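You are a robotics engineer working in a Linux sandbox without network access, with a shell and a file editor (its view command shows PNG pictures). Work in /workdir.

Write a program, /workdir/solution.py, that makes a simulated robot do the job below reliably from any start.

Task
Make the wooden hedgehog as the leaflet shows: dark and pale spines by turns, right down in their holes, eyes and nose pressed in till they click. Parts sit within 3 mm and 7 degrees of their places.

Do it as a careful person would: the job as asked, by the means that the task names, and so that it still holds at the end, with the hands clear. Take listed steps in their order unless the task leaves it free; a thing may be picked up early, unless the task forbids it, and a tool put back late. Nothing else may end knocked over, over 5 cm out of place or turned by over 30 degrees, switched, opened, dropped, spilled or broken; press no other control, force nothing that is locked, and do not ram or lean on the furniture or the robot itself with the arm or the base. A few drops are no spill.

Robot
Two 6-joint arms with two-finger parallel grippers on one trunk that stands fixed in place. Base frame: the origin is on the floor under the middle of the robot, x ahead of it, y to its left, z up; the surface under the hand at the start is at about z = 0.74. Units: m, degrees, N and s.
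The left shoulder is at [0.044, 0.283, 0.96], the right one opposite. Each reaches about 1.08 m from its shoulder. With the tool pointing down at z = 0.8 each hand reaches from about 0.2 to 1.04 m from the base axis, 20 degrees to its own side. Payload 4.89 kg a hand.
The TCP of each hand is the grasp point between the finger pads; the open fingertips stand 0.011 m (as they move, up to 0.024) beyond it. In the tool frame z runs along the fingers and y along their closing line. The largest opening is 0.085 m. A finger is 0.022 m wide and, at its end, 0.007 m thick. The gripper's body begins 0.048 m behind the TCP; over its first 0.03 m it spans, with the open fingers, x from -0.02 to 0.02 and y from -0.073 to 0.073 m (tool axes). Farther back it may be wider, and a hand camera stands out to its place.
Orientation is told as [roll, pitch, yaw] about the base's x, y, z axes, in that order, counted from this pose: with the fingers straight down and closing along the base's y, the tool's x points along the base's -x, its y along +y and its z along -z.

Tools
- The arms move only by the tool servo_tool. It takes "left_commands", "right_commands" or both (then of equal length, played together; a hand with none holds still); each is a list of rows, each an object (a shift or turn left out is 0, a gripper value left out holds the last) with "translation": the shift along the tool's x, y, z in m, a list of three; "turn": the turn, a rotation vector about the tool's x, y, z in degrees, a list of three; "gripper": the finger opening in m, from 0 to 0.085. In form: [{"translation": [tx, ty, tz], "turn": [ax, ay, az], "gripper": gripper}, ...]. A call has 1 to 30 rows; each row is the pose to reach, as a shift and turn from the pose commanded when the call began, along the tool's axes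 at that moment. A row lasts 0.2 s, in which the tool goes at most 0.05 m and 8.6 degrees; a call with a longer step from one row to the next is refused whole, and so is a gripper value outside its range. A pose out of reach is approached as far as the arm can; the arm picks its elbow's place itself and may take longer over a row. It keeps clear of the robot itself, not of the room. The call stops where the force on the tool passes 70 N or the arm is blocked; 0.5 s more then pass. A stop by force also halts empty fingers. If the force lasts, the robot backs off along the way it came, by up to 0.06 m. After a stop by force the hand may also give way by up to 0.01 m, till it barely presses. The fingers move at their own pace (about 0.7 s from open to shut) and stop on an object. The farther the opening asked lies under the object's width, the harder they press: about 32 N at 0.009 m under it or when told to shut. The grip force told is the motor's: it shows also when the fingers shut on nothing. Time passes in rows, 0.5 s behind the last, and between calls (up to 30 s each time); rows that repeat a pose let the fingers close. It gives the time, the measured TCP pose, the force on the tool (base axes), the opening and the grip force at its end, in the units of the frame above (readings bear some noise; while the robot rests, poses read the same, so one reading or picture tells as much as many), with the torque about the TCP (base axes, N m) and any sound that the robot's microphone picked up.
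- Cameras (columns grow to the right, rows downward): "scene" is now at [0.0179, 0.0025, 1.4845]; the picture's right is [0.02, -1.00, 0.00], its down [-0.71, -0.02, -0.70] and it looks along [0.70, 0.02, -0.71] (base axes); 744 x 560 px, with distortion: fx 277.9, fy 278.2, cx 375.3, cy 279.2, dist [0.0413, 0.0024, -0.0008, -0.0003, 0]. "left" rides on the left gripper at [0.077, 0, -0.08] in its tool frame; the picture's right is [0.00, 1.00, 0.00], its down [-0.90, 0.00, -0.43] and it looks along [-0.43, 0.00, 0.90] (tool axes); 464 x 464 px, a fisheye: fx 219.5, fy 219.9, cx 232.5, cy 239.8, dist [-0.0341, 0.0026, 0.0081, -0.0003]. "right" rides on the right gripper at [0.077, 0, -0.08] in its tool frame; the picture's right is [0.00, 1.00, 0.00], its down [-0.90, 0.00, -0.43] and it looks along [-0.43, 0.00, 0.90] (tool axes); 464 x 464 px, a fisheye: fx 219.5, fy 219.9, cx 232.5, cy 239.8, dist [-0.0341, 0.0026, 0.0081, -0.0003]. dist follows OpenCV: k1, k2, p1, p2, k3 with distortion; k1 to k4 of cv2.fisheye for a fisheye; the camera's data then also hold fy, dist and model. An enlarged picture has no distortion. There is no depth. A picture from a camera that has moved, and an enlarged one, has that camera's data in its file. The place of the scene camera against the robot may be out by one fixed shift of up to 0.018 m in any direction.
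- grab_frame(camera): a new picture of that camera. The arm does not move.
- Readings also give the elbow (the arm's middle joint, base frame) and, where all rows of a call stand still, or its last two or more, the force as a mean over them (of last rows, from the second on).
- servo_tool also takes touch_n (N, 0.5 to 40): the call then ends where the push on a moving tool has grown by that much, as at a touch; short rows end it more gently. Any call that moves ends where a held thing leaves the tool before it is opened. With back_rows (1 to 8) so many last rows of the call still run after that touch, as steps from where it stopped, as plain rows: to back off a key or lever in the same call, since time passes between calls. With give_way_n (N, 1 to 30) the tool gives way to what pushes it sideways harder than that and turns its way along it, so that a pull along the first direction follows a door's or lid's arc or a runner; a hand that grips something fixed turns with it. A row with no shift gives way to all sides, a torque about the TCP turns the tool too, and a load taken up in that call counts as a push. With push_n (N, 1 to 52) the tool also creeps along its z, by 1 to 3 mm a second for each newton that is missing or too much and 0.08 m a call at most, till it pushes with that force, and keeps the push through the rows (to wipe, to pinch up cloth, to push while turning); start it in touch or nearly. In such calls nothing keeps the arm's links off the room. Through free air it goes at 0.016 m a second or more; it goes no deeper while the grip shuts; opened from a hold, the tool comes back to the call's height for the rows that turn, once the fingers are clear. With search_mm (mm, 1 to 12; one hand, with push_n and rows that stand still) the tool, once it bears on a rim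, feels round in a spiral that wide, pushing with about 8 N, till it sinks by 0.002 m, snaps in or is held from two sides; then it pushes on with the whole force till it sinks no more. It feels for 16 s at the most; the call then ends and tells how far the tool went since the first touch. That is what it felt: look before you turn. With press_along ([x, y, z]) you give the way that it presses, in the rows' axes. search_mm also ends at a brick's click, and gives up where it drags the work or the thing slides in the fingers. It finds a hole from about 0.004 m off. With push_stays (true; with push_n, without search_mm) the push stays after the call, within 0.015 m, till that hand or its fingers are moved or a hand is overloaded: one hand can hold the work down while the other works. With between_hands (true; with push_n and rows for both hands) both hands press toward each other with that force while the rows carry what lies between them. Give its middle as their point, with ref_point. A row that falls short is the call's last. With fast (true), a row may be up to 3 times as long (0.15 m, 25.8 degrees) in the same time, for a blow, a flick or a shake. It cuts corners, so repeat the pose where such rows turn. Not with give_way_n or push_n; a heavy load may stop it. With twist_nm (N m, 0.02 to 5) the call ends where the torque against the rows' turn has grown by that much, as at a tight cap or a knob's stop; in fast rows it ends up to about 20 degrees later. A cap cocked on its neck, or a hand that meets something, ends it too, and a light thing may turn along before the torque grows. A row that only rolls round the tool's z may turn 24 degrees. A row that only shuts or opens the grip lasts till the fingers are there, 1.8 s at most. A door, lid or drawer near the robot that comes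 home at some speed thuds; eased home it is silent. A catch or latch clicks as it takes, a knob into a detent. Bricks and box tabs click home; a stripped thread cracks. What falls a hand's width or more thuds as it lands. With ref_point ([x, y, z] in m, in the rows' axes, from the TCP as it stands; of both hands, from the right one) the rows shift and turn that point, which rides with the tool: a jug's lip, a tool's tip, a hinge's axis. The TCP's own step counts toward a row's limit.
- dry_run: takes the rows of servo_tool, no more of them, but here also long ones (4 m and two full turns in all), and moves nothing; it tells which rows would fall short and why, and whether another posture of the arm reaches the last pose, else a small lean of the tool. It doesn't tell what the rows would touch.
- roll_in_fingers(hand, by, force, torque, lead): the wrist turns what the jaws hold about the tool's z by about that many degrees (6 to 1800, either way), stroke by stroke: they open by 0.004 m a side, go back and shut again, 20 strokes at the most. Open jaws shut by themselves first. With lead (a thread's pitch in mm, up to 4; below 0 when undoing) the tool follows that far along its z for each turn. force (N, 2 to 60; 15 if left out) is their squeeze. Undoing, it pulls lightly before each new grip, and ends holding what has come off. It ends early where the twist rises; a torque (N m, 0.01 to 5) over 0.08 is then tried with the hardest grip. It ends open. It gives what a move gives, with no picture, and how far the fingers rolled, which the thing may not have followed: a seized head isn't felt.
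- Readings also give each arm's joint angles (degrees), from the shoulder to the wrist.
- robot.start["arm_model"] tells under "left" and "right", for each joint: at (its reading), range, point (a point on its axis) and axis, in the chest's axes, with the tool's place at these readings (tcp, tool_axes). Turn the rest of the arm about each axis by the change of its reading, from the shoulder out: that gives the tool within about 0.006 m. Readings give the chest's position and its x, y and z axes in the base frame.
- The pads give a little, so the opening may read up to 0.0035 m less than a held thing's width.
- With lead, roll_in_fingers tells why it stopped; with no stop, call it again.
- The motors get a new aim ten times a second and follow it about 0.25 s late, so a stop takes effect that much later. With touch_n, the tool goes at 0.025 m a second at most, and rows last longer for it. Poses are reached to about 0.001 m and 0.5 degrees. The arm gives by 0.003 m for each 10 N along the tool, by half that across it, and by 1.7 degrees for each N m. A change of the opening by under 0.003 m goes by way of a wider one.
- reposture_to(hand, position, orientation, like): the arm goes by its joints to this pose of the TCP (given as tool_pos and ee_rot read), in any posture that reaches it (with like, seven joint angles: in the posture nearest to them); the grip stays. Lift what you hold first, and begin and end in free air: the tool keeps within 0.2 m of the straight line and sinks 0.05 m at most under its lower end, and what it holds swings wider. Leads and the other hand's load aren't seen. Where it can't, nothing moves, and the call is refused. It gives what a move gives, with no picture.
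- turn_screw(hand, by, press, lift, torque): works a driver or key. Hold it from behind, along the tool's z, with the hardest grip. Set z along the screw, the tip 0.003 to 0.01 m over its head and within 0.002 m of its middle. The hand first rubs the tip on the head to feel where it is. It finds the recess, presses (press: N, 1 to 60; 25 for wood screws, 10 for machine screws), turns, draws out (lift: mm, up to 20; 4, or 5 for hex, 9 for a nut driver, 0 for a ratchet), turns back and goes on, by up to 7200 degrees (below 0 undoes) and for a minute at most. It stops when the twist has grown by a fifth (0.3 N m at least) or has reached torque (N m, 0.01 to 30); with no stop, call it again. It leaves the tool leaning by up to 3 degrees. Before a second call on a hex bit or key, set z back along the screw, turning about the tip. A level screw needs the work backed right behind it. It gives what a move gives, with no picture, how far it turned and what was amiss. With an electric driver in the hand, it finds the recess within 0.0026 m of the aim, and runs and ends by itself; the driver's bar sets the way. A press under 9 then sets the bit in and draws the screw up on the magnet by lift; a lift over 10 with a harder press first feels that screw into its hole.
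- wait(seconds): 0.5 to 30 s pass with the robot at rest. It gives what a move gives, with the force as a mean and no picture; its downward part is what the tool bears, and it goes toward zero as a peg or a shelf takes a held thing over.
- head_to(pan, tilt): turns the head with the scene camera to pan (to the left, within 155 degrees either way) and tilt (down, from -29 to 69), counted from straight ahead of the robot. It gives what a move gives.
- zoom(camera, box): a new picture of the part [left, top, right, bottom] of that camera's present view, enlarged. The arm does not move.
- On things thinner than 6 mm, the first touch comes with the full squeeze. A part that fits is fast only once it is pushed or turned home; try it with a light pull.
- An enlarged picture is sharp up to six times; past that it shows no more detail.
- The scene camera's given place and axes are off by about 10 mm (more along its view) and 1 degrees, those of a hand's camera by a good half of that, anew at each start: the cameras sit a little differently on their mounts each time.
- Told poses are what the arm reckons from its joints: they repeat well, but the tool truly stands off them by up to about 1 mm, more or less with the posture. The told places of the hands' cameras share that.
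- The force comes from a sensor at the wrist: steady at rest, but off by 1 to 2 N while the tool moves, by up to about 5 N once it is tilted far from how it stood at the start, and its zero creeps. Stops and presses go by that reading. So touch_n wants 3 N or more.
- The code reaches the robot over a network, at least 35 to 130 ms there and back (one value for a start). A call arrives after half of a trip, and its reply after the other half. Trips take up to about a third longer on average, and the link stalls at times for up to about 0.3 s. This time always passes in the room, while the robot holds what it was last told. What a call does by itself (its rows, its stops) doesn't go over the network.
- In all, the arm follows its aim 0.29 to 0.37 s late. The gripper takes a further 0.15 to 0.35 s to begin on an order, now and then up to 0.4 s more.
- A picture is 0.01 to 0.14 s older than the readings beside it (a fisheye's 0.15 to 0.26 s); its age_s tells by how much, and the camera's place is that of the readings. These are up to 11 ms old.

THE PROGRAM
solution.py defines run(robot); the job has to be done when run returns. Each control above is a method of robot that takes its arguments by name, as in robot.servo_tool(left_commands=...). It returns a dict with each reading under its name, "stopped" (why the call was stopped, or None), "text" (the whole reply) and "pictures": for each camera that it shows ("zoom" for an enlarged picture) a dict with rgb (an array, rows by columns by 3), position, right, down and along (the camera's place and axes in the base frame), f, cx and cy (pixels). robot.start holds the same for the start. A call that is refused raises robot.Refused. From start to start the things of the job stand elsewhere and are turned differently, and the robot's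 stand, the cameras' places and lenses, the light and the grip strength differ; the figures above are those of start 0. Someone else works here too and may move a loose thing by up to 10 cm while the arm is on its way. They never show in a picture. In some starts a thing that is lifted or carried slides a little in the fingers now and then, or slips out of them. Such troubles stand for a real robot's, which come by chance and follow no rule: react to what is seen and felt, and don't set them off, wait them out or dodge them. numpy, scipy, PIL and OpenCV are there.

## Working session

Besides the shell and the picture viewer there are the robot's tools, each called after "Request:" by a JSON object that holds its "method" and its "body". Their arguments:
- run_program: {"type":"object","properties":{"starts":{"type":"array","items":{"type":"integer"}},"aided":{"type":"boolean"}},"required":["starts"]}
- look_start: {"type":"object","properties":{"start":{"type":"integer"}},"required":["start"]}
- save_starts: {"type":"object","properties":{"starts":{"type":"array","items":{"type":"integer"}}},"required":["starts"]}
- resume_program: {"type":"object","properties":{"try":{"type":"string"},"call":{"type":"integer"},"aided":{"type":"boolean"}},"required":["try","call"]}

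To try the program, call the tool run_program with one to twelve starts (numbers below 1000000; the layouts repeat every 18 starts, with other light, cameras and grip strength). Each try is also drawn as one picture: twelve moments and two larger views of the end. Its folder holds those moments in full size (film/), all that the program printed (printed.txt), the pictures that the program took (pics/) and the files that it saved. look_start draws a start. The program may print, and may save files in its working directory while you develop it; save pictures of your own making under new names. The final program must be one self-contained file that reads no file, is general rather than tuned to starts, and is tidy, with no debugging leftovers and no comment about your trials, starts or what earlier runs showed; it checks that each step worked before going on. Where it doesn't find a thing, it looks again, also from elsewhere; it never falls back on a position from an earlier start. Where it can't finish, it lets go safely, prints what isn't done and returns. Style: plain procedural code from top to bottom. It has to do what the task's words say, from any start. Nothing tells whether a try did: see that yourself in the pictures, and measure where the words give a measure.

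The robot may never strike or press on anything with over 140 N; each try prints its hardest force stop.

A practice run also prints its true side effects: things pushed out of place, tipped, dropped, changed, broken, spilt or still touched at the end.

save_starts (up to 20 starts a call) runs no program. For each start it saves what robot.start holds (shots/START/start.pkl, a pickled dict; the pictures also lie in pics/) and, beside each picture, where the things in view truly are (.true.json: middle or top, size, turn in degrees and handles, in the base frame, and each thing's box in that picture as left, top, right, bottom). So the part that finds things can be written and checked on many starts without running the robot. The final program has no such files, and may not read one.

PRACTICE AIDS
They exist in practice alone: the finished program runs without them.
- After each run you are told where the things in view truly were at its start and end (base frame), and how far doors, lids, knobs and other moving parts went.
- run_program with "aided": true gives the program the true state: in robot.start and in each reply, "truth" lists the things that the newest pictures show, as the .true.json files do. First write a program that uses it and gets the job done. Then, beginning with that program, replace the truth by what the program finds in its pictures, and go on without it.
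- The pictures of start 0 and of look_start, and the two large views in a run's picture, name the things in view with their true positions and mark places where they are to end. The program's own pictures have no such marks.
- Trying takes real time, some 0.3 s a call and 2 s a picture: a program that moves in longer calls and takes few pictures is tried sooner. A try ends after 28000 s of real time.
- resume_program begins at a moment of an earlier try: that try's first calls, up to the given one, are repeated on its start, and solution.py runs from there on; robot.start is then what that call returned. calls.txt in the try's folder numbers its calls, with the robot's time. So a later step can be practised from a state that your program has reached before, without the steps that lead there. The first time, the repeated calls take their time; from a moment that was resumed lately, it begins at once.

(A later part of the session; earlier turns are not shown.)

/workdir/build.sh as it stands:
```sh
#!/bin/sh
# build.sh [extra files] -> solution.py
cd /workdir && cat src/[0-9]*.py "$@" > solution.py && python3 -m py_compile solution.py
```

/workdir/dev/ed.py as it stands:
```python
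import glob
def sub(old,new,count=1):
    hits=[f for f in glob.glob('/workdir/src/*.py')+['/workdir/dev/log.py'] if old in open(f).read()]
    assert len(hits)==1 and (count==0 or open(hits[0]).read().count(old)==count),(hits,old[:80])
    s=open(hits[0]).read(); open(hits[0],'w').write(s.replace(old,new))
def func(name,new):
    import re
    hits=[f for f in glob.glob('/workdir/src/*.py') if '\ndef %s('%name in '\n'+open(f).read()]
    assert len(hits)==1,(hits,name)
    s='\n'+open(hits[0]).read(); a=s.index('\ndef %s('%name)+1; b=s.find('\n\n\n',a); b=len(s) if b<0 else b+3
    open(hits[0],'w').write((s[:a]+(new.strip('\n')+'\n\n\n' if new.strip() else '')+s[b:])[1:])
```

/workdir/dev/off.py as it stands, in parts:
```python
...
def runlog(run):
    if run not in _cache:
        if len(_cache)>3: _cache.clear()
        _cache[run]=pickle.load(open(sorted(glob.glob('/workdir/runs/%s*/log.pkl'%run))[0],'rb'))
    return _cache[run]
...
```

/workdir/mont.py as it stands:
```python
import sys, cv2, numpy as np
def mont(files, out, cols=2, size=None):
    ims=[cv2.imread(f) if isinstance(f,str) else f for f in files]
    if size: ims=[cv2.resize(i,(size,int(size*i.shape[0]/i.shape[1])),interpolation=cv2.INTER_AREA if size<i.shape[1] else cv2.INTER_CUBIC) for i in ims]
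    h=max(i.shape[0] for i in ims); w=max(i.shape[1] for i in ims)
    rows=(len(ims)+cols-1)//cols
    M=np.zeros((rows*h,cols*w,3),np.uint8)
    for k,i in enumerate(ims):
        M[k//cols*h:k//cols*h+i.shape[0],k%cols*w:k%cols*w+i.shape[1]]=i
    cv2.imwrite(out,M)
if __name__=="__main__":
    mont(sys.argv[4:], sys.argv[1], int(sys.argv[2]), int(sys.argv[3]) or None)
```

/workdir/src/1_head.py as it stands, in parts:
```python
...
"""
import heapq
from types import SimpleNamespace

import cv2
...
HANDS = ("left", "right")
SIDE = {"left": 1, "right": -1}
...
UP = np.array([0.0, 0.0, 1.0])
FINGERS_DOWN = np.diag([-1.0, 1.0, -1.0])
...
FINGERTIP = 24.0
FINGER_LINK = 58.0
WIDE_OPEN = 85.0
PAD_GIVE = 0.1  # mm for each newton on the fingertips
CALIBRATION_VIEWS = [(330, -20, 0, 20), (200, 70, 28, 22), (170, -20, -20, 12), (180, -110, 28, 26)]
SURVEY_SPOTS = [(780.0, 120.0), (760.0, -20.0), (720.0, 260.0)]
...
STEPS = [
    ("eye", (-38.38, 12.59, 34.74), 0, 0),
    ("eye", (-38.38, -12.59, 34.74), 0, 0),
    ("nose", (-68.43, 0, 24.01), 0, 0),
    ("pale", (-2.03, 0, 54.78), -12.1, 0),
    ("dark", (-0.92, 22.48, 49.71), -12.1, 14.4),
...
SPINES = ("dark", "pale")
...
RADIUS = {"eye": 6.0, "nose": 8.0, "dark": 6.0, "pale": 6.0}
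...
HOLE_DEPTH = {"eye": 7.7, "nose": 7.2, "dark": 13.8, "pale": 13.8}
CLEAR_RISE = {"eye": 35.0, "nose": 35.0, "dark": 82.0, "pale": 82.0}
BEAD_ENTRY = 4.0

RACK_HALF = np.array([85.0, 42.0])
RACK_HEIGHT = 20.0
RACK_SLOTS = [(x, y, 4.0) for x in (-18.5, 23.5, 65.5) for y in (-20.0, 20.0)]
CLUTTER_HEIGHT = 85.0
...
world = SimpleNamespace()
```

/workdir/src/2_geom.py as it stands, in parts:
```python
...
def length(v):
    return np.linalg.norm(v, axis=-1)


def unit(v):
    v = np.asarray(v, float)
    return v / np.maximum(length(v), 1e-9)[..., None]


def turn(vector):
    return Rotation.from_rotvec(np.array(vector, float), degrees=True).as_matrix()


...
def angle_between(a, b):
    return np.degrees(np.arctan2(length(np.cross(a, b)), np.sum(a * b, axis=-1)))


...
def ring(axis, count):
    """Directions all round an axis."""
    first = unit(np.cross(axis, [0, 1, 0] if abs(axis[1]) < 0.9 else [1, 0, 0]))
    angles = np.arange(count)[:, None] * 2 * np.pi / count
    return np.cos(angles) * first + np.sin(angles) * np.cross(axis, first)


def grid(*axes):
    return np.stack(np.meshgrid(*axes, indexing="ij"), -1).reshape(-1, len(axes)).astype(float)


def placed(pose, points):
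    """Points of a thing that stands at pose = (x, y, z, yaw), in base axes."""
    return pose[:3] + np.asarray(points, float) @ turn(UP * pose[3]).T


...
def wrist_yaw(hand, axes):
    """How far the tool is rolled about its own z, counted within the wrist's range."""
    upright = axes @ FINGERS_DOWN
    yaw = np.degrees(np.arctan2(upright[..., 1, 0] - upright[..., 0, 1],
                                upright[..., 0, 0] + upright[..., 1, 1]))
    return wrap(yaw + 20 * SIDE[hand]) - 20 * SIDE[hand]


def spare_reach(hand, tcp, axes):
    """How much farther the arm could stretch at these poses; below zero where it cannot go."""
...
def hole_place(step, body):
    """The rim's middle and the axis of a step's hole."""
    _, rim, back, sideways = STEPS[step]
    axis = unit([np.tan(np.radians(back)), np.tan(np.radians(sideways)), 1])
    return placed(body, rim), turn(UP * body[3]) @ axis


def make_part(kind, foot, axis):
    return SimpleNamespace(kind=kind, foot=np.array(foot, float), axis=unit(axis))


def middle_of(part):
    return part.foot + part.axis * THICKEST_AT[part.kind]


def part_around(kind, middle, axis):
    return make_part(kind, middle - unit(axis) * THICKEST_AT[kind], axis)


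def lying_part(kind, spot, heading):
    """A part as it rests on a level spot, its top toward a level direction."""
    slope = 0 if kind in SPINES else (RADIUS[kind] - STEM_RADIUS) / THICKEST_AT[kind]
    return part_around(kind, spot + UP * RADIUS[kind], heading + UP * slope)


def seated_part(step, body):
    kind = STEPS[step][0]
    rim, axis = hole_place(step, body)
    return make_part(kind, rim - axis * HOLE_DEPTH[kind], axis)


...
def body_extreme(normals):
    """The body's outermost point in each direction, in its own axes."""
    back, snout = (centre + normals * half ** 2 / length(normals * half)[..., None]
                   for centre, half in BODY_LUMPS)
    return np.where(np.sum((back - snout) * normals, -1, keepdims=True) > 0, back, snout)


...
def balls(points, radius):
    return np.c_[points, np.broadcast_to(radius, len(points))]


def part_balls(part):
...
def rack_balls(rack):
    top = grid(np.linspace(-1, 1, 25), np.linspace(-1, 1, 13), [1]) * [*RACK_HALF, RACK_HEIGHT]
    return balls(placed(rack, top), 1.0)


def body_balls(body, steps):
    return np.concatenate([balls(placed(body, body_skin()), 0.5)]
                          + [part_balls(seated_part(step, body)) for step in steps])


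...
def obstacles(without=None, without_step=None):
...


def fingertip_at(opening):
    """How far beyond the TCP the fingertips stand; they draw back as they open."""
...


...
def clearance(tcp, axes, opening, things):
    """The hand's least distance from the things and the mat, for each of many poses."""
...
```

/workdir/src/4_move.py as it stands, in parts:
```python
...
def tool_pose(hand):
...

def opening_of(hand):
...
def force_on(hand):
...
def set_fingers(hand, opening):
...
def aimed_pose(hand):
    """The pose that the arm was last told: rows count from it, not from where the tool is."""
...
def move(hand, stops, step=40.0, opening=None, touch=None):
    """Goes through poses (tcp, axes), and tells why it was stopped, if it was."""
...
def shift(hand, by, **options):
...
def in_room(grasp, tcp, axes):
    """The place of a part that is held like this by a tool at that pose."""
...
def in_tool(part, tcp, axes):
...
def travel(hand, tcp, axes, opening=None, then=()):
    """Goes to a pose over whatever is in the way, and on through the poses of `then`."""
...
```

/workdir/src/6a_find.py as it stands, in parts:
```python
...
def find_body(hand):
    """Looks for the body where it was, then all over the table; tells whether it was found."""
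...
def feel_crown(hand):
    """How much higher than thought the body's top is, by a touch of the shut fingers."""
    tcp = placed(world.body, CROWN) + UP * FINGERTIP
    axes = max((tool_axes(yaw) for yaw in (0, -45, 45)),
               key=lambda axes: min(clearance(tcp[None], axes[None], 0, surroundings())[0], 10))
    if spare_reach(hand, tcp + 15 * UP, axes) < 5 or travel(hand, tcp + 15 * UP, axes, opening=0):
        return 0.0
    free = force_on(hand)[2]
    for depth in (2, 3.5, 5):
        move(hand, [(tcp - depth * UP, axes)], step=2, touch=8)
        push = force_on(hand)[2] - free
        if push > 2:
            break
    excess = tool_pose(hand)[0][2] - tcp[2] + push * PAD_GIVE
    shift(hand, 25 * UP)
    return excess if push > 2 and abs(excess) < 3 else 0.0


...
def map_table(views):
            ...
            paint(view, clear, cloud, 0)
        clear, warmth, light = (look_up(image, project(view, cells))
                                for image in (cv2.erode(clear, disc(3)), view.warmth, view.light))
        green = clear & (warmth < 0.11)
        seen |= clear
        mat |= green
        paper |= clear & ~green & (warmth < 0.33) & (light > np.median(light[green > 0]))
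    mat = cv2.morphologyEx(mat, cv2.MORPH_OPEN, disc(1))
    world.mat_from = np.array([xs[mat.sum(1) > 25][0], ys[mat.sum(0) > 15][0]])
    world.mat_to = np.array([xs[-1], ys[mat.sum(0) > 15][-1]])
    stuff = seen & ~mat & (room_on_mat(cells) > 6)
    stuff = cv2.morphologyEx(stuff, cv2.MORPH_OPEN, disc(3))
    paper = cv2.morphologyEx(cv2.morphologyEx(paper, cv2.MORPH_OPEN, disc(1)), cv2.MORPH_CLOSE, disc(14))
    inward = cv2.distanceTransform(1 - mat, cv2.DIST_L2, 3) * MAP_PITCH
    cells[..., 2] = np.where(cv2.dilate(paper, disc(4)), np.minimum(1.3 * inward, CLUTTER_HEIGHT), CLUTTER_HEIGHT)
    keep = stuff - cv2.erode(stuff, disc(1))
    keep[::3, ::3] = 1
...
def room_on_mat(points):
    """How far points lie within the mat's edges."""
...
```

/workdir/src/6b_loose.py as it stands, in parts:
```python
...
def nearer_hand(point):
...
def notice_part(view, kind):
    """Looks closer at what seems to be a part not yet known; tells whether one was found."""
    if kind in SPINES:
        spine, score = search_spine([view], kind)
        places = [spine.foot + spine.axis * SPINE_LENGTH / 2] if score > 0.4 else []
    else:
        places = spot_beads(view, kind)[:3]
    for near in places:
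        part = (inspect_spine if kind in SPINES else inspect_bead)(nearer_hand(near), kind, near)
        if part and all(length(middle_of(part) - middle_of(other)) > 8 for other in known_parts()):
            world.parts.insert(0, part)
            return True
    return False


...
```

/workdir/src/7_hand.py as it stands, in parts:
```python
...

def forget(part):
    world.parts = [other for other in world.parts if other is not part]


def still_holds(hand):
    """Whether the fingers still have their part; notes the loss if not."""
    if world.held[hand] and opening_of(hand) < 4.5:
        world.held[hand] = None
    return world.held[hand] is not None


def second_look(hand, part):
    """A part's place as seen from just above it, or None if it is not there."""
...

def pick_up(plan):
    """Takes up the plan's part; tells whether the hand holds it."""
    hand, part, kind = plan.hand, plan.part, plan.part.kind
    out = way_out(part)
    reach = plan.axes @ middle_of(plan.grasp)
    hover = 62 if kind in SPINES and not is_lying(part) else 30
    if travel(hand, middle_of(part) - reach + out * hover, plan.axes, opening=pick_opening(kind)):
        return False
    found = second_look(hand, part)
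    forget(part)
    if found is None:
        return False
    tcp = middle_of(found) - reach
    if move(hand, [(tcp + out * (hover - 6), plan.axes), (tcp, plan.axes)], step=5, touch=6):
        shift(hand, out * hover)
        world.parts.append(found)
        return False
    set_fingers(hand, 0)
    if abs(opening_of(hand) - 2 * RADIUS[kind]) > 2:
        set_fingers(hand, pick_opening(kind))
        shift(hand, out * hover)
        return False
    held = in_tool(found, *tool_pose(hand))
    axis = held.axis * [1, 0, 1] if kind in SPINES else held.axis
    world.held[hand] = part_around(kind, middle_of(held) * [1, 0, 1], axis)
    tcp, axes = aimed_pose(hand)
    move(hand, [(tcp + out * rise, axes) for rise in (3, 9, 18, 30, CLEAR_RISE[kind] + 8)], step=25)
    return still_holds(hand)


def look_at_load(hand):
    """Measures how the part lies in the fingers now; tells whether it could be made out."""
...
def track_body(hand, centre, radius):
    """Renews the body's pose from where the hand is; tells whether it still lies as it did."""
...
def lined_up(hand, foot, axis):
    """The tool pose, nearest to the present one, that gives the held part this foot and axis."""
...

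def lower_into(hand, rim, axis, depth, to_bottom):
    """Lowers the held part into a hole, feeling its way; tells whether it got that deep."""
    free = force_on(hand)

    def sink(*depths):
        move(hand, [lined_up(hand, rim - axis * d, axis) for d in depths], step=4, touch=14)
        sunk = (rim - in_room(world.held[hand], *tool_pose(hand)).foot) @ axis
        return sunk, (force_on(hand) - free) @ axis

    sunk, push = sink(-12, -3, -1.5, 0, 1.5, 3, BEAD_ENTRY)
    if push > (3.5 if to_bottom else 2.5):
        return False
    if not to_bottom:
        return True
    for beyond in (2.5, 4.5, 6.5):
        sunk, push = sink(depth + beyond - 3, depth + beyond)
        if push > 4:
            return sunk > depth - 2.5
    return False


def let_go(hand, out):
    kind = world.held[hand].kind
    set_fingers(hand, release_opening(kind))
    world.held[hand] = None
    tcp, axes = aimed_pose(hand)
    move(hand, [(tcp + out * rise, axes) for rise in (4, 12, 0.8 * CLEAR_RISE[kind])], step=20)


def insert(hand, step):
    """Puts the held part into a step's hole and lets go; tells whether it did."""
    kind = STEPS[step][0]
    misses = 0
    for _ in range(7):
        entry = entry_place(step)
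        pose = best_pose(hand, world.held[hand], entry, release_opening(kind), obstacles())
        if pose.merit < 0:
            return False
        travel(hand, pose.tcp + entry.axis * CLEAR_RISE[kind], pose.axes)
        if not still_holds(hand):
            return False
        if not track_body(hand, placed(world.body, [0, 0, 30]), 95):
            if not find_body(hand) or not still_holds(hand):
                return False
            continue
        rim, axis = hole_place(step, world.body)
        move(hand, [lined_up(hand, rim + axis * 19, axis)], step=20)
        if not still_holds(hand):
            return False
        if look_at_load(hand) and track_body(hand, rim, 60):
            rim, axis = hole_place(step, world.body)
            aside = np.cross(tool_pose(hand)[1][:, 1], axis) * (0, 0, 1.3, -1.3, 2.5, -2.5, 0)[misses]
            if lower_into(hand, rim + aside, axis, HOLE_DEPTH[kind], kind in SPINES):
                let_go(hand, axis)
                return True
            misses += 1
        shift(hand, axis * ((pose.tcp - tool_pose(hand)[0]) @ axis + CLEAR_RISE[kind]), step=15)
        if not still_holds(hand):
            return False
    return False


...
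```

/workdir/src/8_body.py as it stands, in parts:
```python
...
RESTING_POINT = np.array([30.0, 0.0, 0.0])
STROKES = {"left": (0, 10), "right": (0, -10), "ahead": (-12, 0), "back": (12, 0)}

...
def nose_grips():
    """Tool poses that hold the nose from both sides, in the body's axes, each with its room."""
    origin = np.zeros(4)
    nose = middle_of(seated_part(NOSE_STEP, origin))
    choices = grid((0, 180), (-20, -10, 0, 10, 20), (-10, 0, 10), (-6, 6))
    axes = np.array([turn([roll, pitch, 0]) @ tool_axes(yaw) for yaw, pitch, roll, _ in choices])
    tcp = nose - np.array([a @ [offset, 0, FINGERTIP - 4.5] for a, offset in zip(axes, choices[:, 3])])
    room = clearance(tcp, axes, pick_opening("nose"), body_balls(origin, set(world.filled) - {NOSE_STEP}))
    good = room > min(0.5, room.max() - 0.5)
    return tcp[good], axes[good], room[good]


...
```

```bash
cd /workdir && cat > src/3_plan.py <<'EOF'
# ---------------------------------------------------------------- choosing grasps
# A grasp is a part's place in the tool's axes.

def grip_span(grasp):
    """From where to where a part takes up the closing line between the pads."""
    x, y, _, radius = part_balls(grasp).T
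    between = abs(x) < max(12, abs(x).min() + 1)
    return (y - radius)[between].min(), (y + radius)[between].max()


def grip_width(grasp):
    return np.ptp(grip_span(grasp))


def pick_opening(grasp):
    return min(grip_width(grasp) + PICK_GAP, WIDE_OPEN)


def release_opening(grasp):
    return min(grip_width(grasp) + RELEASE_GAP, WIDE_OPEN)


def make_grasp(kind, lean, offset, bite, twist=0, along=0):
    """A grasp in which the part's foot leans toward the hand camera by `lean`, turned by `twist`.

    Its thickest place, or one `along` from it, is `offset` off the pads' middle and `bite` within their tips."""
    axis = turn(UP * twist) @ turn([0, lean, 0]) @ -UP
    grasp = part_around(kind, [offset, 0, 0] - axis * along, axis)
    grasp.foot += [0, -np.mean(grip_span(grasp)), fingertip_at(grip_width(grasp)) - bite]
    return grasp


def is_lying(part):
    return part.axis[2] < 0.7


def grasps_for(part, target):
    """Ways to hold a part on its way to a place, each with what speaks against it."""
    kind = part.kind
    if is_lying(target) and kind in SPINES:
        across = [(make_grasp(kind, lean, 0, 4.5, along=along), abs(along) / 10)
                  for lean in (40, 60, 75, 90, -90, -105, -120, -140) for along in (0, -18, 22)]
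        return across + [(make_grasp(kind, 90, offset, 4.5, twist), 8) for twist in (90, -90) for offset in (-7, 0, 7)]
    if is_lying(target):
        return [(make_grasp(kind, lean, offset, 4.5, twist), abs(twist) / 10 + abs(offset) / 5)
                for lean in (75, -75) for twist in (0, 25, -25, 90) for offset in (-7, 0, 7)]
    if is_lying(part):
        leans = (35, 42, 50, 58) if kind in SPINES else (22, 28, 34, 40)
        return [(make_grasp(kind, lean, -7.5, 3.5), 0.0) for lean in leans]
    offsets, bites = ((-5, 0, 5), (2.5, 0)) if kind in SPINES else ((-6, 0, 6), (4, 3))
    return [(make_grasp(kind, lean, offset, bite), abs(lean - 5) / 20 + abs(offset) / 10 + (bite < bites[0]))
            for lean in (0, 10, 20, 30) for offset in offsets for bite in bites]


def frame_of(axis):
    level = unit(np.cross(UP, axis)) if abs(axis[2]) < 0.999 else np.array([0.0, 1.0, 0.0])
    return np.c_[axis, unit(np.cross(np.cross(axis, level), axis)), unit(np.cross(axis, level))]


def poses_round(grasp, place):
    """Tool poses, all round the part's axis, that bring a part held like this to that place."""
    axes = turn(np.arange(0, 360, 5)[:, None] * place.axis) @ frame_of(place.axis) @ frame_of(grasp.axis).T
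    return place.foot - axes @ grasp.foot, axes


def way_out(place):
    """Standing parts are drawn out along their axis, lying ones are lifted."""
    return UP if is_lying(place) else place.axis


def best_pose(hand, grasp, place, opening, things):
    """The best of those poses, with its merit; a merit below zero means that none will do."""
    tcp, axes = poses_round(grasp, place)
    out = way_out(place)
    spare = np.minimum(spare_reach(hand, tcp, axes), spare_reach(hand, tcp + CLEAR_RISE[place.kind] * out, axes))
    tilt = angle_between(axes[:, :, 2], -UP)
    usable = (spare > 6) & (tilt < 58)
    if is_lying(place):
        usable &= abs(axes[:, 2, 1]) < 0.2
    if not usable.any():
        return SimpleNamespace(merit=-100.0)
    tcp, axes, spare, tilt = tcp[usable], axes[usable], spare[usable], tilt[usable]
    room = np.minimum(clearance(tcp, axes, opening, things), clearance(tcp + 18 * out, axes, opening, things))
    comfort = (np.minimum(spare, 40) / 20 - tilt / 40
               - (abs(wrist_yaw(hand, axes) + 20 * SIDE[hand]) / 100) ** 2)
    merit = np.where(room > 0.5, 16 + comfort - 10 * np.exp(-np.maximum(room - 0.5, 0) / 2), room - 1)
    best = merit.argmax()
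    return SimpleNamespace(tcp=tcp[best], axes=axes[best], merit=merit[best])


def choose_plan(parts, targets, moving=None):
    """The best part, place, hand, grasp and picking pose for bringing one of the parts to one of the places.

    `moving` is a part that will be out of the way by then."""
    plans = []
    for part, target, hand in product(parts, targets, HANDS):
        things = obstacles(moving or part)
        for grasp, drawback in grasps_for(part, target):
            pick = best_pose(hand, grasp, part, pick_opening(grasp), things)
            put = best_pose(hand, grasp, target, release_opening(grasp), things) if pick.merit > 0 else pick
            if put.merit > 0:
                merit = put.merit + pick.merit - drawback + 0.7 * (hand == nearer_hand(part.foot))
                plans.append(SimpleNamespace(part=part, target=target, hand=hand, grasp=grasp, axes=pick.axes, merit=merit))
    return max(plans, key=lambda plan: plan.merit, default=None)


def free_slots(kind):
    """The empty places in the rack for that wood."""
    slots = [make_part(kind, foot, UP) for foot in placed(world.racks[kind], RACK_SLOTS)] if kind in SPINES else []
    return [slot for slot in slots if all(length(slot.foot - part.foot) > 10 for part in world.parts)]


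def free_spots():
    """A few spots on the mat with much room around them, where the hands reach well."""
    middle = np.mean(list(world.racks.values()), axis=0)[:3] - [100, 0, 0]
    spots = middle + grid(np.arange(-120, 130, 20), np.arange(-360, 370, 20), [0])
    room = np.minimum(length(spots[:, None, :2] - obstacles()[:, :2]).min(1), room_on_mat(spots) + 5)
    merit = np.minimum(room, 65) - length(spots - middle) / 25
    chosen = []
    for _ in range(3):
        chosen.append(spots[merit.argmax()])
        merit[length(spots - chosen[-1]) < 120] = -999
    return chosen


def resting_places(kind):
    """Places for a part to lie, a little over the free spots."""
    return [lying_part(kind, spot + UP * REST_GAP, heading) for spot in free_spots() for heading in ring(UP, 8)]


def plan_detour(part, entry):
    """A plan that brings a part to a rack, or else lays it down so that it can go on from there."""
    targets = [entry]
    for places in (free_slots(part.kind), resting_places(part.kind)):
        onward = filter(None, (choose_plan([place], targets, moving=part) for place in places))
        stopovers = [plan.part for plan in sorted(onward, key=lambda plan: -plan.merit)[:4]]
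        for stopover in stopovers:
            plan = choose_plan([part], [stopover])
            if plan:
                return plan
        targets += stopovers[:2]
    return None


def plan_toward(entry):
    """The next move toward filling a hole; parts that lie astray are used up first."""
    stock = [part for part in world.parts if part.kind == entry.kind]
    standing = [part for part in stock if not is_lying(part)]
    groups = [[part] for part in stock if is_lying(part)] + [standing[:2], standing[2:]]
    for parts in filter(None, groups):
        plan = choose_plan(parts, [entry]) or plan_detour(parts[0], entry)
        if plan:
            return plan
    return None


def entry_place(step):
    """Where a part is let go: a spine right down in its hole, a bead with its stem begun."""
    part = seated_part(step, world.body)
    if part.kind not in SPINES:
        part.foot += UP * (HOLE_DEPTH[part.kind] - BEAD_ENTRY)
    return part


EOF
cat > /tmp/e.py <<'EOF'
exec(open('/workdir/dev/ed.py').read())
sub('import heapq\n','import heapq\nfrom itertools import product\n')
sub('WIDE_OPEN = 85.0\n','WIDE_OPEN = 85.0\nPICK_GAP, RELEASE_GAP = 10.0, 4.5  # how much wider than a part the fingers open\n')
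sub('BEAD_ENTRY = 4.0\n','BEAD_ENTRY = 4.0\nREST_GAP = 4.0\n')
sub('RACK_SLOTS = [(x, y, 4.0) for','SLOT_DEPTH = 16.0\nRACK_SLOTS = [(x, y, RACK_HEIGHT - SLOT_DEPTH) for')
sub('if score > 0.4 else []','if score > 0.55 else []')
sub('pick_opening("nose")','NOSE_OPENING',0)
sub('STROKES = {','NOSE_OPENING = 2 * RADIUS["nose"] + PICK_GAP\nSTROKES = {')
func('forget','''
def forget(part):
    world.parts = [other for other in world.parts if other is not part]
    world.last_seen[part.kind] = middle_of(part)
''')
func('still_holds','''
def still_holds(hand):
    """Whether the fingers still have their part; notes where it was lost if not."""
    if world.held[hand] and opening_of(hand) < 2.5:
        world.last_seen[world.held[hand].kind] = tool_pose(hand)[0]
        world.held[hand] = None
    return world.held[hand] is not None
''')
func('pick_up','''
def pick_up(plan):
    """Takes up the plan's part; tells whether the hand holds it."""
    hand, part, grasp, kind = plan.hand, plan.part, plan.grasp, plan.part.kind
    out = way_out(part)
    reach = plan.axes @ middle_of(grasp)
    hover = 62 if kind in SPINES and not is_lying(part) else 30
    if travel(hand, middle_of(part) - reach + out * hover, plan.axes, opening=pick_opening(grasp)):
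        return False
    found = second_look(hand, part)
    forget(part)
    if found is None:
        return False
    tcp = middle_of(found) - reach
    if not move(hand, [(tcp + out * (hover - 6), plan.axes), (tcp, plan.axes)], step=5, touch=6):
        set_fingers(hand, 0)
    if not min(grip_width(grasp), 2 * RADIUS[kind]) - 2.5 < opening_of(hand) < grip_width(grasp) + 2:
        set_fingers(hand, pick_opening(grasp))
        shift(hand, out * hover, step=15)
        return False
    held = in_tool(found, *tool_pose(hand))
    middle, axis = middle_of(held), held.axis
    middle[1] = middle_of(grasp)[1]
    if kind in SPINES:
        axis[1] = grasp.axis[1]
    world.held[hand] = part_around(kind, middle, axis)
    tcp, axes = aimed_pose(hand)
    move(hand, [(tcp + out * rise, axes) for rise in (3, 9, 18, 30, CLEAR_RISE[kind] + 8)], step=25)
    return still_holds(hand)
''')
func('let_go','''
def let_go(hand, out):
    held = in_room(world.held[hand], *tool_pose(hand))
    set_fingers(hand, release_opening(world.held[hand]))
    world.held[hand] = None
    world.last_seen[held.kind] = middle_of(held)
    tcp, axes = aimed_pose(hand)
    move(hand, [(tcp + out * rise, axes) for rise in (4, 12, 0.8 * CLEAR_RISE[held.kind])], step=20)


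def carry_over(hand, place):
    """Brings the held part over a place; gives the tool's pose for putting it there, or None."""
    held = world.held[hand]
    pose = best_pose(hand, held, place, release_opening(held), obstacles())
    if pose.merit < 0:
        return None
    stopped = travel(hand, pose.tcp + way_out(place) * CLEAR_RISE[held.kind], pose.axes)
    return pose if still_holds(hand) and not stopped else None


def put_in_rack(hand, slot):
    """Stands the held spine in a rack; tells whether it did."""
    rim = slot.foot + UP * SLOT_DEPTH
    pose = carry_over(hand, slot)
    for aside in (0, 1.5, -1.5, 3, -3) if pose else ():
        move(hand, [lined_up(hand, rim + UP * 19, UP)], step=20)
        if not still_holds(hand):
            return False
        look_at_load(hand)
        if lower_into(hand, rim + np.cross(pose.axes[:, 1], UP) * aside, UP, SLOT_DEPTH):
            let_go(hand, UP)
            world.parts.insert(0, slot)
            return True
    if pose:
        shift(hand, UP * 60, step=15)
    return False


def lay_down(hand, tcp, axes):
    """Lowers the hand toward a pose till its part or its fingers touch the mat, and lets go."""
    travel(hand, tcp + UP * 15, axes)
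    if still_holds(hand):
        move(hand, [(tcp - UP * (REST_GAP + 0.5), axes)], step=2.5, touch=4)
        let_go(hand, UP)


def set_aside(hand):
    """Frees the hand of whatever it still holds: a spine goes to its rack if it can, else onto the mat."""
    if still_holds(hand):
        for slot in free_slots(world.held[hand].kind)[:2]:
            if put_in_rack(hand, slot) or not still_holds(hand):
                return
        spot = max(free_spots(), key=lambda spot: min(spare_reach(hand, spot + 100 * UP, FINGERS_DOWN), 20))
        load = part_balls(world.held[hand])
        lay_down(hand, spot + UP * (max((load[:, 2] + load[:, 3]).max(), FINGERTIP + 1) + REST_GAP), FINGERS_DOWN)
''')
sub('def lower_into(hand, rim, axis, depth, to_bottom):','def lower_into(hand, rim, axis, depth):')
sub('''    free = force_on(hand)

    def sink''','''    free = force_on(hand)
    to_bottom = world.held[hand].kind in SPINES

    def sink''')
func('insert','''
def insert(hand, step):
    """Puts the held part into a step's hole and lets go; tells whether it did."""
    kind = STEPS[step][0]
    asides = iter((0, 0, 1.3, -1.3, 2.5, -2.5, 0))
    for _ in range(7):
        pose = carry_over(hand, entry_place(step))
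        if pose is None:
            return False
        if not track_body(hand, placed(world.body, [0, 0, 30]), 95):
            if not find_body(hand) or not still_holds(hand):
                return False
            continue
        rim, axis = hole_place(step, world.body)
        move(hand, [lined_up(hand, rim + axis * 19, axis)], step=20)
        if not still_holds(hand):
            return False
        if look_at_load(hand) and track_body(hand, rim, 60):
            rim, axis = hole_place(step, world.body)
            if lower_into(hand, rim + np.cross(pose.axes[:, 1], axis) * next(asides), axis, HOLE_DEPTH[kind]):
                let_go(hand, axis)
                return True
        shift(hand, axis * ((pose.tcp - tool_pose(hand)[0]) @ axis + CLEAR_RISE[kind]), step=15)
        if not still_holds(hand):
            return False
    return False
''')
EOF
python3 /tmp/e.py && ./build.sh && cat dev/cover.py && ls runs
```

```text
import time,sys
for f in ('1_head','2_geom','3_plan'): exec(open(f'src/{f}.py').read())
LAY=[(754,-83,164,740,155),(812,41,-85,790,205),(721,-44,66,740,105),(773,-95,3,740,105),(722,9,173,740,155),(757,55,88,790,205),(790,-19,34,790,155),(757,12,-160,790,155),(835,-15,-84,790,155),(772,-41,-79,740,105),(716,-21,-100,740,155),(723,4,-32,740,155),(744,11,6,740,155),(831,-107,-111,790,105),(718,4,132,740,155),(741,53,26,740,155),(791,66,13,790,155),(802,-78,-156,790,105)]
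def setup(s):
    bx,by,yaw,x0,y0=LAY[s]
    world.body=np.array([bx,by,0,yaw],float); world.racks=[np.array([x0+18,y0+20,0,0.]),np.array([x0+18,y0+20-370,0,0.])]
    world.parts=[make_part(k,placed(r,sl),UP) for k,r in zip(SPINES,world.racks) for sl in RACK_SLOTS]
    world.clutter=np.zeros((0,4)); world.leaflet=x0+115; world.filled=[0,1,2]
if __name__=='__main__':
  for s in eval(sys.argv[1]):
    setup(s); t=time.time(); o=[]
    for st in range(3,15):
        k=STEPS[st][0]; hand='left' if k=='dark' else 'right'
        part=[p for p in world.parts if p.kind==k][0]
        th=obstacles(part); th=th[th[:,2]>25]; best=None
        for lean in (0,10,20,30,40,50):
          for off in (-6,0,6):
            g=make_grasp(k,lean,off,float(sys.argv[2]))
            b=best_pose(hand,g,seated_part(st,world.body),16,th)
            if b.merit<0 and best: continue
            a=best_pose(hand,g,part,22,th)
            m=min(a.merit,b.merit)
            if best is None or m>best[0]: best=(m,lean,off,b.room,getattr(b,'spare',-1),a.room)
        o.append('%d/%d:%.1f,%d'%best[1:5] if best[0]>0 else 'XXXX')
        world.parts=[p for p in world.parts if p is not part]; world.filled.append(st)
    print(s,LAY[s][:3],' '.join(o),'%.0fs'%(time.time()-t),flush=True)
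002_start0
003_start12
004_start12
005_start12
006_start11
006_start12
007_start11
007_start12
007_start29
007_start30
008_start12
008_start29
009_start10
009_start17
009_start8
009_start9
010_start10
010_start5
010_start6
011_start12
011_start4
012_start4
013_start4
014_start4
015_start12
015_start13
015_start6
015_start8
016_start0
016_start14
016_start17
016_start7
017_start14
```

```bash
cd /workdir && cat > /tmp/e.py <<'EOF'
exec(open('/workdir/dev/ed.py').read())
sub('plans.append(SimpleNamespace(part=part, target=target, hand=hand, grasp=grasp, axes=pick.axes, merit=merit))',
'''plans.append(SimpleNamespace(part=part, target=target, hand=hand, grasp=grasp,
                                             axes=pick.axes, put=put, merit=merit))''')
EOF
python3 /tmp/e.py
cat > dev/mc.py <<'EOF'
exec(open('/workdir/dev/off.py').read())
LAY=[(754,-83,164,740,155),(812,41,-85,790,205),(721,-44,66,740,105),(773,-95,3,740,105),(722,9,173,740,155),(757,55,88,790,205),(790,-19,34,790,155),(757,12,-160,790,155),(835,-15,-84,790,155),(772,-41,-79,740,105),(716,-21,-100,740,155),(723,4,-32,740,155),(744,11,6,740,155),(831,-107,-111,790,105),(718,4,132,740,155),(741,53,26,740,155),(791,66,13,790,155),(802,-78,-156,790,105)]
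def setup(s):
    bx,by,yaw,x0,y0=LAY[s]
    world.body=np.array([bx,by,0,yaw],float); world.racks={'dark':np.array([x0+18,y0+20,0,0.]),'pale':np.array([x0+18,y0+20-370,0,0.])}
    world.parts=[make_part(k,placed(r,sl),UP) for k,r in world.racks.items() for sl in RACK_SLOTS]
    d=np.array([x0-740,y0-155,0,0])
    world.clutter=BASE['clutter']+d; world.mat_from=BASE['mat_from']+d[:2]; world.mat_to=BASE['mat_to']+d[:2]; world.filled=[]
BASE=runlog('016_start0')[30]['state']
EOF
cat > /tmp/b.py <<'EOF'
exec(open('/workdir/dev/mc.py').read())
print(BASE['mat_from'],BASE['mat_to'],len(BASE['clutter']))
rng=np.random.default_rng(int(sys.argv[2]))
res={}
for it in range(40):
    if sys.argv[1]=='bead': s=rng.integers(18); step=rng.integers(3)
    else: s=rng.choice([0,4,7,10,14,17]); step=rng.integers(3,15)
    setup(s); kind=STEPS[step][0]
    world.filled=list(range(step))
    for k in range(3,step+1):
        world.parts.pop([p.kind for p in world.parts].index(STEPS[k][0]))
    th=obstacles(); th=np.concatenate([th]+[rack_balls(r)*[1,1,.3,1] for r in world.racks.values()]+[balls(placed(world.body,body_extreme(ring(UP,100))*[1,1,.4]*q),.5) for q in (1,.8,.6,.4,.2)]+[world.clutter*[1,1,0,2]])
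    while True:
        p=lying_part(kind,np.r_[world.body[:2]+rng.normal(0,[60,110]),0],ring(UP,72)[rng.integers(72)])
        b=part_balls(p); gap=(length(b[:,None,:3]-th[:,:3])-th[:,3]-b[:,None,3]).min()
        if gap>0 and room_on_mat(middle_of(p))>0 and (gap<2 or it%2): break
    world.parts.insert(0,p); t0=time.time(); chain=''
    entry=entry_place(step); q=p
    for k in range(4):
        plan=choose_plan([q],[entry]) or plan_detour(q,entry)
        if not plan: chain+='X'; break
        if plan.target is entry: chain+='E'; break
        chain+=('W' if grip_width(plan.grasp)>18 else 'L') if is_lying(plan.target) else 'R'
        q=plan.target
        if is_lying(q): q.foot[2]-=REST_GAP
        world.parts[0]=q
    res[chain]=res.get(chain,0)+1
    if 'X' in chain or it<4: print(s,step,kind,middle_of(p),p.axis,'gap %.0f'%gap,chain,'%.1fs'%(time.time()-t0),flush=True)
print(res)
EOF
export OMP_NUM_THREADS=1; (python3 /tmp/b.py bead 0 > /tmp/o1 2>&1 & python3 /tmp/b.py spine 0 > /tmp/o2 2>&1; wait); cat /tmp/o1 /tmp/o2
```

```text
[ 604 -508] [1096  276] 1139
15 1 eye [733.07 123.45   6.  ] [-0.89 -0.41  0.21] gap 2 X 1.5s
0 0 eye [775.7   60.44   6.  ] [-0.33  0.92  0.21] gap 66 LE 1.3s
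17 2 nose [789.45 -95.51   8.  ] [0.41 0.87 0.28] gap 0 X 1.2s
10 2 nose [708.22  65.24   8.  ] [ 0.94 -0.17  0.28] gap 6 LE 1.0s
9 1 eye [742.25  -4.81   6.  ] [-0.85 -0.49  0.21] gap 2 X 1.4s
13 0 eye [ 872.65 -190.42    6.  ] [ 0.98 -0.    0.21] gap 6 X 0.8s
8 2 nose [832.01  -5.47   8.  ] [-0.62  0.73  0.28] gap 0 X 1.5s
17 1 eye [ 753.74 -109.9     6.  ] [-0.75  0.63  0.21] gap 1 X 1.2s
6 0 eye [742.23 -72.59   6.  ] [0.92 0.33 0.21] gap 1 X 1.2s
14 0 eye [657.71  44.42   6.  ] [-0.49 -0.85  0.21] gap 0 X 1.3s
15 1 eye [712.17  30.2    6.  ] [ 0.49 -0.85  0.21] gap 1 X 1.5s
17 0 eye [848.19  33.69   6.  ] [0.89 0.41 0.21] gap 42 X 0.6s
11 0 eye [675.57  19.61   6.  ] [-0.69  0.69  0.21] gap 0 X 1.0s
9 0 eye [759.19  32.16   6.  ] [-0.94  0.25  0.21] gap 0 X 1.4s
0 1 eye [771.4  -94.28   6.  ] [-0.63  0.75  0.21] gap 1 X 1.0s
6 1 eye [ 811.39 -146.15    6.  ] [ 0.8  -0.56  0.21] gap 1 X 1.0s
16 1 eye [873.6  103.98   6.  ] [0.25 0.94 0.21] gap 0 X 1.2s
7 0 eye [712.83  81.42   6.  ] [-0.49 -0.85  0.21] gap 24 X 0.6s
4 0 eye [715.81  13.38   6.  ] [-0.41 -0.89  0.21] gap 1 X 1.2s
{'X': 17, 'LE': 18, 'E': 3, 'WE': 2}
[ 604 -508] [1096  276] 1139
17 10 dark [814.88 -38.91   6.  ] [0.26 0.97 0.  ] gap 2 X 3.9s
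7 8 pale [749.22  98.24   6.  ] [0.98 0.17 0.  ] gap 24 WE 3.1s
7 11 dark [686.81 203.33   6.  ] [ 0.82 -0.57  0.  ] gap 0 LE 4.0s
10 9 pale [795.22  48.67   6.  ] [-0.34 -0.94  0.  ] gap 25 LE 4.3s
10 4 dark [687.42  -3.03   6.  ] [-0.87  0.5   0.  ] gap 1 X 2.0s
14 8 pale [697.26  98.     6.  ] [0.82 0.57 0.  ] gap 6 X 3.7s
0 13 pale [757.2   38.08   6.  ] [-0.87 -0.5   0.  ] gap 39 X 5.1s
10 14 pale [780.08  15.52   6.  ] [-0.42 -0.91  0.  ] gap 0 X 5.1s
14 12 dark [710.15 -28.75   6.  ] [-0.5  -0.87  0.  ] gap 2 X 5.5s
4 11 dark [744.16 -27.43   6.  ] [0.17 0.98 0.  ] gap 0 X 4.9s
4 11 dark [770.71 -13.38   6.  ] [-0.98  0.17  0.  ] gap 2 X 4.8s
7 9 pale [805.24 -43.46   6.  ] [-0.71  0.71  0.  ] gap 1 X 3.4s
7 7 pale [777.82   0.51   6.  ] [-0.77  0.64  0.  ] gap 1 X 2.8s
10 13 pale [683.23  13.63   6.  ] [-1.  0.  0.] gap 2 X 4.3s
7 14 pale [ 763.33 -127.02    6.  ] [ 0.98 -0.17  0.  ] gap 15 X 4.1s
10 13 pale [ 718.39 -119.03    6.  ] [-0.82 -0.57  0.  ] gap 4 X 4.3s
14 13 pale [737.01 -97.27   6.  ] [0.42 0.91 0.  ] gap 2 X 4.2s
4 7 pale [762.41  27.18   6.  ] [0.87 0.5  0.  ] gap 2 X 3.4s
14 12 dark [719.89  95.08   6.  ] [-0.82  0.57  0.  ] gap 9 X 5.7s
10 9 pale [756.27  14.61   6.  ] [-0.34  0.94  0.  ] gap 0 X 4.4s
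17 12 dark [ 789.54 -192.17    6.  ] [-0.98  0.17  0.  ] gap 2 X 4.5s
4 5 dark [737.16 -55.9    6.  ] [-0.26 -0.97  0.  ] gap 4 X 2.5s
17 4 dark [841.22 -83.67   6.  ] [ 0.97 -0.26  0.  ] gap 2 X 1.8s
17 9 pale [794.09  -4.19   6.  ] [ 0.5  -0.87  0.  ] gap 5 X 4.2s
4 6 dark [749.86  42.96   6.  ] [0.17 0.98 0.  ] gap 2 X 4.4s
4 12 dark [761.66 -33.77   6.  ] [0.34 0.94 0.  ] gap 2 X 5.2s
10 13 pale [697.13  10.     6.  ] [ 0.17 -0.98  0.  ] gap 0 X 4.2s
10 13 pale [681.74   4.62   6.  ] [-0.98  0.17  0.  ] gap 2 X 3.9s
17 14 pale [818.9    4.51   6.  ] [0.5  0.87 0.  ] gap 17 X 4.0s
{'X': 26, 'WE': 2, 'LE': 8, 'E': 3, 'LLE': 1}
```

```bash
cd /workdir && cat > /tmp/c.py <<'EOF'
exec(open('/workdir/dev/mc.py').read())
print('beads: put merit by lean 22,28,34,40 (max over hands)')
for s in range(18):
    o=[]
    for step in range(3):
        setup(s); world.filled=list(range(step)); kind=STEPS[step][0]; e=entry_place(step); th=obstacles()
        o.append(' '.join('%4.0f'%max(best_pose(h,g,e,release_opening(g),th).merit for h in HANDS) for g in [make_grasp(kind,l,-7.5,3.5) for l in (22,28,34,40)]))
    print(s,LAY[s][:3],' | '.join(o))
for s in (0,7):
    setup(s); world.parts=world.parts[1:]; th=obstacles(); slot=free_slots('dark')[0]
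    print(s,'slot',[[round(best_pose(h,g,slot,release_opening(g),th).merit,1) for h in HANDS] for g in [make_grasp('dark',l,-7.5,3.5) for l in (35,42,50,58)]], free_spots())
    for kind in ('dark','eye','nose'):
      for p in resting_places(kind)[:8]:
        print(kind,p.axis,[[round(best_pose(h,g,p,pick_opening(g),th).merit) for h in HANDS] for g,_ in grasps_for(p,slot)])
EOF
python3 /tmp/c.py
```

```text
beads: put merit by lean 22,28,34,40 (max over hands)
0 (754, -83, 164)   12   12   11   -2 |   -1   -2   -2   -2 |   15   14   10   -2
1 (812, 41, -85)   12   12   10   -1 |   13   13   12   10 |   16   16   15   13
2 (721, -44, 66)   13   13   12   10 |   12   10   -1   -1 |   16   16   15   14
3 (773, -95, 3)   13   13   12    8 |   13   13   12    9 |   17   16   15   14
4 (722, 9, 173)   12   12   11    7 |   11   11   10    8 |   14   13   13   10
5 (757, 55, 88)   13   13   12    8 |   12   12   11    6 |   16   16   15   14
6 (790, -19, 34)   13   13   12    9 |   13   13   11    9 |   17   16   15   14
7 (757, 12, -160)   -1   -1   -2   -2 |   12   10   -2   -2 |   14   14   13   -2
8 (835, -15, -84)   12   11    7   -2 |   13   13   12    9 |   16   16   15   12
9 (772, -41, -79)   12   12   11    8 |   13   13   12    9 |   16   16   15   -1
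10 (716, -21, -100)   11   12   11    7 |   13   13   12    9 |   16   16   15   13
11 (723, 4, -32)   13   13   12    8 |   13   13   12    9 |   17   16   15   14
12 (744, 11, 6)   13   13   12   10 |   13   13   12    9 |   17   16   15   14
13 (831, -107, -111)   -1   -2   -2   -2 |   13   13   12   10 |   16   14   13   11
14 (718, 4, 132)   12   10    9    9 |   10    9   -2   -2 |   15   15   14   12
15 (741, 53, 26)   13   13   12   10 |   13   13   12    9 |   17   16   15   14
16 (791, 66, 13)   13   13   12    8 |   13   13   12    9 |   17   16   15   14
17 (802, -78, -156)   -1   -2   -2   -2 |   10   11   11   -1 |   10   11   11    9
0 slot [[np.float64(-1.3), np.float64(-1.3)], [np.float64(-1.9), np.float64(-1.9)], [np.float64(-2.0), np.float64(-2.0)], [-100.0, -100.0]] [array([678.,  30.,   0.]), array([ 638., -110.,    0.]), array([638., 150.,   0.])]
dark [-1.  0.  0.] [[-100, -100], [-100, -100], [-100, -100], [-100, -100]]
dark [-0.71 -0.71  0.  ] [[15, -100], [15, -100], [16, -100], [16, -100]]
dark [-0. -1.  0.] [[-2, -2], [-2, -2], [16, 15], [17, 16]]
dark [ 0.71 -0.71  0.  ] [[-100, -2], [-100, -2], [-2, 11], [17, 17]]
dark [ 1. -0.  0.] [[-100, -100], [-100, -100], [16, -2], [17, 16]]
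dark [0.71 0.71 0.  ] [[-2, -100], [16, -100], [17, -100], [17, 15]]
dark [0. 1. 0.] [[10, 8], [16, 16], [16, 16], [16, 17]]
dark [-0.71  0.71  0.  ] [[14, 15], [-100, 15], [-100, 16], [-100, 16]]
eye [-0.98  0.    0.21] [[-100, -100], [-100, -100], [-100, -100], [-100, -100]]
eye [-0.69 -0.69  0.21] [[15, -100], [15, -100], [16, -100], [16, -100]]
eye [-0.   -0.98  0.21] [[-2, -2], [-2, -2], [-1, -1], [16, 15]]
eye [ 0.69 -0.69  0.21] [[-100, -2], [-100, -2], [-100, -2], [13, 14]]
eye [ 0.98 -0.    0.21] [[-100, -100], [-100, -100], [15, -100], [17, 15]]
eye [0.69 0.69 0.21] [[-3, -100], [16, -100], [16, -100], [17, -100]]
eye [0.   0.98 0.21] [[-1, -2], [16, 15], [16, 16], [16, 17]]
eye [-0.69  0.69  0.21] [[14, 15], [14, 15], [14, 16], [14, 16]]
nose [-0.96  0.    0.28] [[-100, -100], [-100, -100], [-100, -100], [-100, -100]]
nose [-0.68 -0.68  0.28] [[15, -100], [16, -100], [16, -100], [16, -100]]
nose [-0.   -0.96  0.28] [[-2, -2], [-2, -2], [16, 15], [17, 16]]
nose [ 0.68 -0.68  0.28] [[-100, -2], [-100, -2], [-1, 10], [17, 17]]
nose [ 0.96 -0.    0.28] [[-100, -100], [15, -100], [17, 11], [17, 16]]
nose [0.68 0.68 0.28] [[15, -100], [16, -100], [17, -100], [17, 15]]
nose [0.   0.96 0.28] [[16, 15], [16, 16], [16, 17], [16, 17]]
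nose [-0.68  0.68  0.28] [[14, 15], [15, 16], [15, 16], [15, 16]]
7 slot [[np.float64(-1.3), np.float64(-1.3)], [np.float64(-1.9), np.float64(-1.9)], [np.float64(-2.0), np.float64(-2.0)], [-100.0, -100.0]] [array([828., -70.,   0.]), array([708., -90.,   0.]), array([828.,  90.,   0.])]
dark [-1.  0.  0.] [[-100, -100], [-100, -100], [-100, -100], [-100, -100]]
dark [-0.71 -0.71  0.  ] [[-3, -3], [15, -100], [15, -100], [16, -100]]
dark [-0. -1.  0.] [[-100, -7], [-100, -6], [-100, -5], [-100, -2]]
dark [ 0.71 -0.71  0.  ] [[-100, -100], [-100, -100], [-100, -3], [-100, 16]]
dark [ 1. -0.  0.] [[-100, -100], [-100, -100], [-100, -100], [-100, -100]]
dark [0.71 0.71 0.  ] [[-100, -100], [-100, -100], [-100, -100], [14, -100]]
dark [0. 1. 0.] [[-2, -100], [15, -100], [16, -2], [16, 15]]
dark [-0.71  0.71  0.  ] [[-100, -2], [-100, -2], [-100, -2], [-100, 16]]
eye [-0.98  0.    0.21] [[-100, -100], [-100, -100], [-100, -100], [-100, -100]]
eye [-0.69 -0.69  0.21] [[-3, -3], [12, 11], [15, 14], [15, 14]]
eye [-0.   -0.98  0.21] [[-100, -7], [-100, -6], [-100, -6], [-100, -4]]
eye [ 0.69 -0.69  0.21] [[-100, -100], [-100, -100], [-100, -5], [-100, -2]]
eye [ 0.98 -0.    0.21] [[-100, -100], [-100, -100], [-100, -100], [-100, -100]]
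eye [0.69 0.69 0.21] [[-100, -100], [-100, -100], [-100, -100], [-100, -100]]
eye [0.   0.98 0.21] [[-2, -100], [13, -100], [15, -2], [16, -2]]
eye [-0.69  0.69  0.21] [[-100, -2], [-100, -2], [-2, -2], [-2, -2]]
nose [-0.96  0.    0.28] [[-100, -100], [-100, -100], [-100, -100], [-100, -100]]
nose [-0.68 -0.68  0.28] [[6, 5], [14, 13], [16, 15], [16, 15]]
nose [-0.   -0.96  0.28] [[-100, -7], [-100, -6], [-100, -5], [-100, -3]]
nose [ 0.68 -0.68  0.28] [[-100, -100], [-100, -5], [-100, -3], [-100, 16]]
nose [ 0.96 -0.    0.28] [[-100, -100], [-100, -100], [-100, -100], [-100, -100]]
nose [0.68 0.68 0.28] [[-100, -100], [-100, -100], [-100, -100], [-100, -100]]
nose [0.   0.96 0.28] [[12, -100], [15, -100], [16, -2], [16, 15]]
nose [-0.68  0.68  0.28] [[-2, -2], [-2, -2], [-2, -2], [14, 16]]
```

```bash
cd /workdir && cat > /tmp/c.py <<'EOF'
exec(open('/workdir/dev/mc.py').read())
setup(0); world.parts=world.parts[1:]; th=obstacles(); slot=free_slots('dark')[0]
g=make_grasp('dark',35,-7.5,3.5); print(g,release_opening(g),slot)
tcp,axes=poses_round(g,slot)
for t,a in list(zip(tcp,axes))[::4]:
    print(t,a[:,2],a[:,0],spare_reach('left',t,a).round(),[clearance(t[None],a[None],16.5,x).round(1) for x in (world.clutter,rack_balls(world.racks['dark']),np.concatenate([part_balls(p) for p in world.parts]),body_balls(world.body,[]))])
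EOF
python3 /tmp/c.py
```

```text
namespace(kind='dark', foot=array([ 8.56,  0.  , 43.43]), axis=array([-0.57,  0.  , -0.82])) 16.5 namespace(kind='dark', foot=array([739.5, 155. ,   4. ]), axis=array([0., 0., 1.]))
[757.4  155.    44.48] [-0.57  0.   -0.82] [ 0.82  0.   -0.57] -100.0 [array([12.5]), array([-1.]), array([-4.1]), array([55.5])]
[756.32 161.12  44.48] [-0.54 -0.2  -0.82] [ 0.77  0.28 -0.57] -100.0 [array([27.9]), array([-0.6]), array([-4.5]), array([55.5])]
[753.21 166.5   44.48] [-0.44 -0.37 -0.82] [ 0.63  0.53 -0.57] 97.0 [array([55.5]), array([-1.]), array([-4.1]), array([55.5])]
[748.45 170.5   44.48] [-0.29 -0.5  -0.82] [ 0.41  0.71 -0.57] 152.0 [array([55.5]), array([-0.9]), array([-4.2]), array([55.5])]
[742.61 172.63  44.48] [-0.1  -0.56 -0.82] [ 0.14  0.81 -0.57] 212.0 [array([55.5]), array([-1.]), array([-4.5]), array([55.5])]
[736.39 172.63  44.48] [ 0.1  -0.56 -0.82] [-0.14  0.81 -0.57] 268.0 [array([55.5]), array([-1.]), array([-4.5]), array([55.5])]
[730.55 170.5   44.48] [ 0.29 -0.5  -0.82] [-0.41  0.71 -0.57] 311.0 [array([55.5]), array([-1.]), array([-4.2]), array([55.5])]
[725.79 166.5   44.48] [ 0.44 -0.37 -0.82] [-0.63  0.53 -0.57] 336.0 [array([55.5]), array([-1.]), array([-3.1]), array([55.5])]
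[722.68 161.12  44.48] [ 0.54 -0.2  -0.82] [-0.77  0.28 -0.57] 341.0 [array([55.5]), array([-1.]), array([1.8]), array([55.5])]
[721.6  155.    44.48] [ 0.57 -0.   -0.82] [-0.82  0.   -0.57] 328.0 [array([55.5]), array([-0.3]), array([11.9]), array([55.5])]
[722.68 148.88  44.48] [ 0.54  0.2  -0.82] [-0.77 -0.28 -0.57] 298.0 [array([55.5]), array([-1.]), array([15.5]), array([55.5])]
[725.79 143.5   44.48] [ 0.44  0.37 -0.82] [-0.63 -0.53 -0.57] 257.0 [array([55.5]), array([-1.]), array([19.6]), array([55.5])]
[730.55 139.5   44.48] [ 0.29  0.5  -0.82] [-0.41 -0.71 -0.57] 207.0 [array([55.5]), array([-1.]), array([20.2]), array([55.5])]
[736.39 137.37  44.48] [ 0.1   0.56 -0.82] [-0.14 -0.81 -0.57] 151.0 [array([55.5]), array([-1.]), array([15.]), array([39.4])]
[742.61 137.37  44.48] [-0.1   0.56 -0.82] [ 0.14 -0.81 -0.57] 98.0 [array([55.5]), array([-1.]), array([8.1]), array([39.8])]
[748.45 139.5   44.48] [-0.29  0.5  -0.82] [ 0.41 -0.71 -0.57] 56.0 [array([55.5]), array([-1.]), array([-2.6]), array([55.5])]
[753.21 143.5   44.48] [-0.44  0.37 -0.82] [ 0.63 -0.53 -0.57] -100.0 [array([30.9]), array([-1.]), array([-4.1]), array([55.5])]
[756.32 148.88  44.48] [-0.54  0.2  -0.82] [ 0.77 -0.28 -0.57] -100.0 [array([16.2]), array([-1.]), array([-4.5]), array([55.5])]
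```

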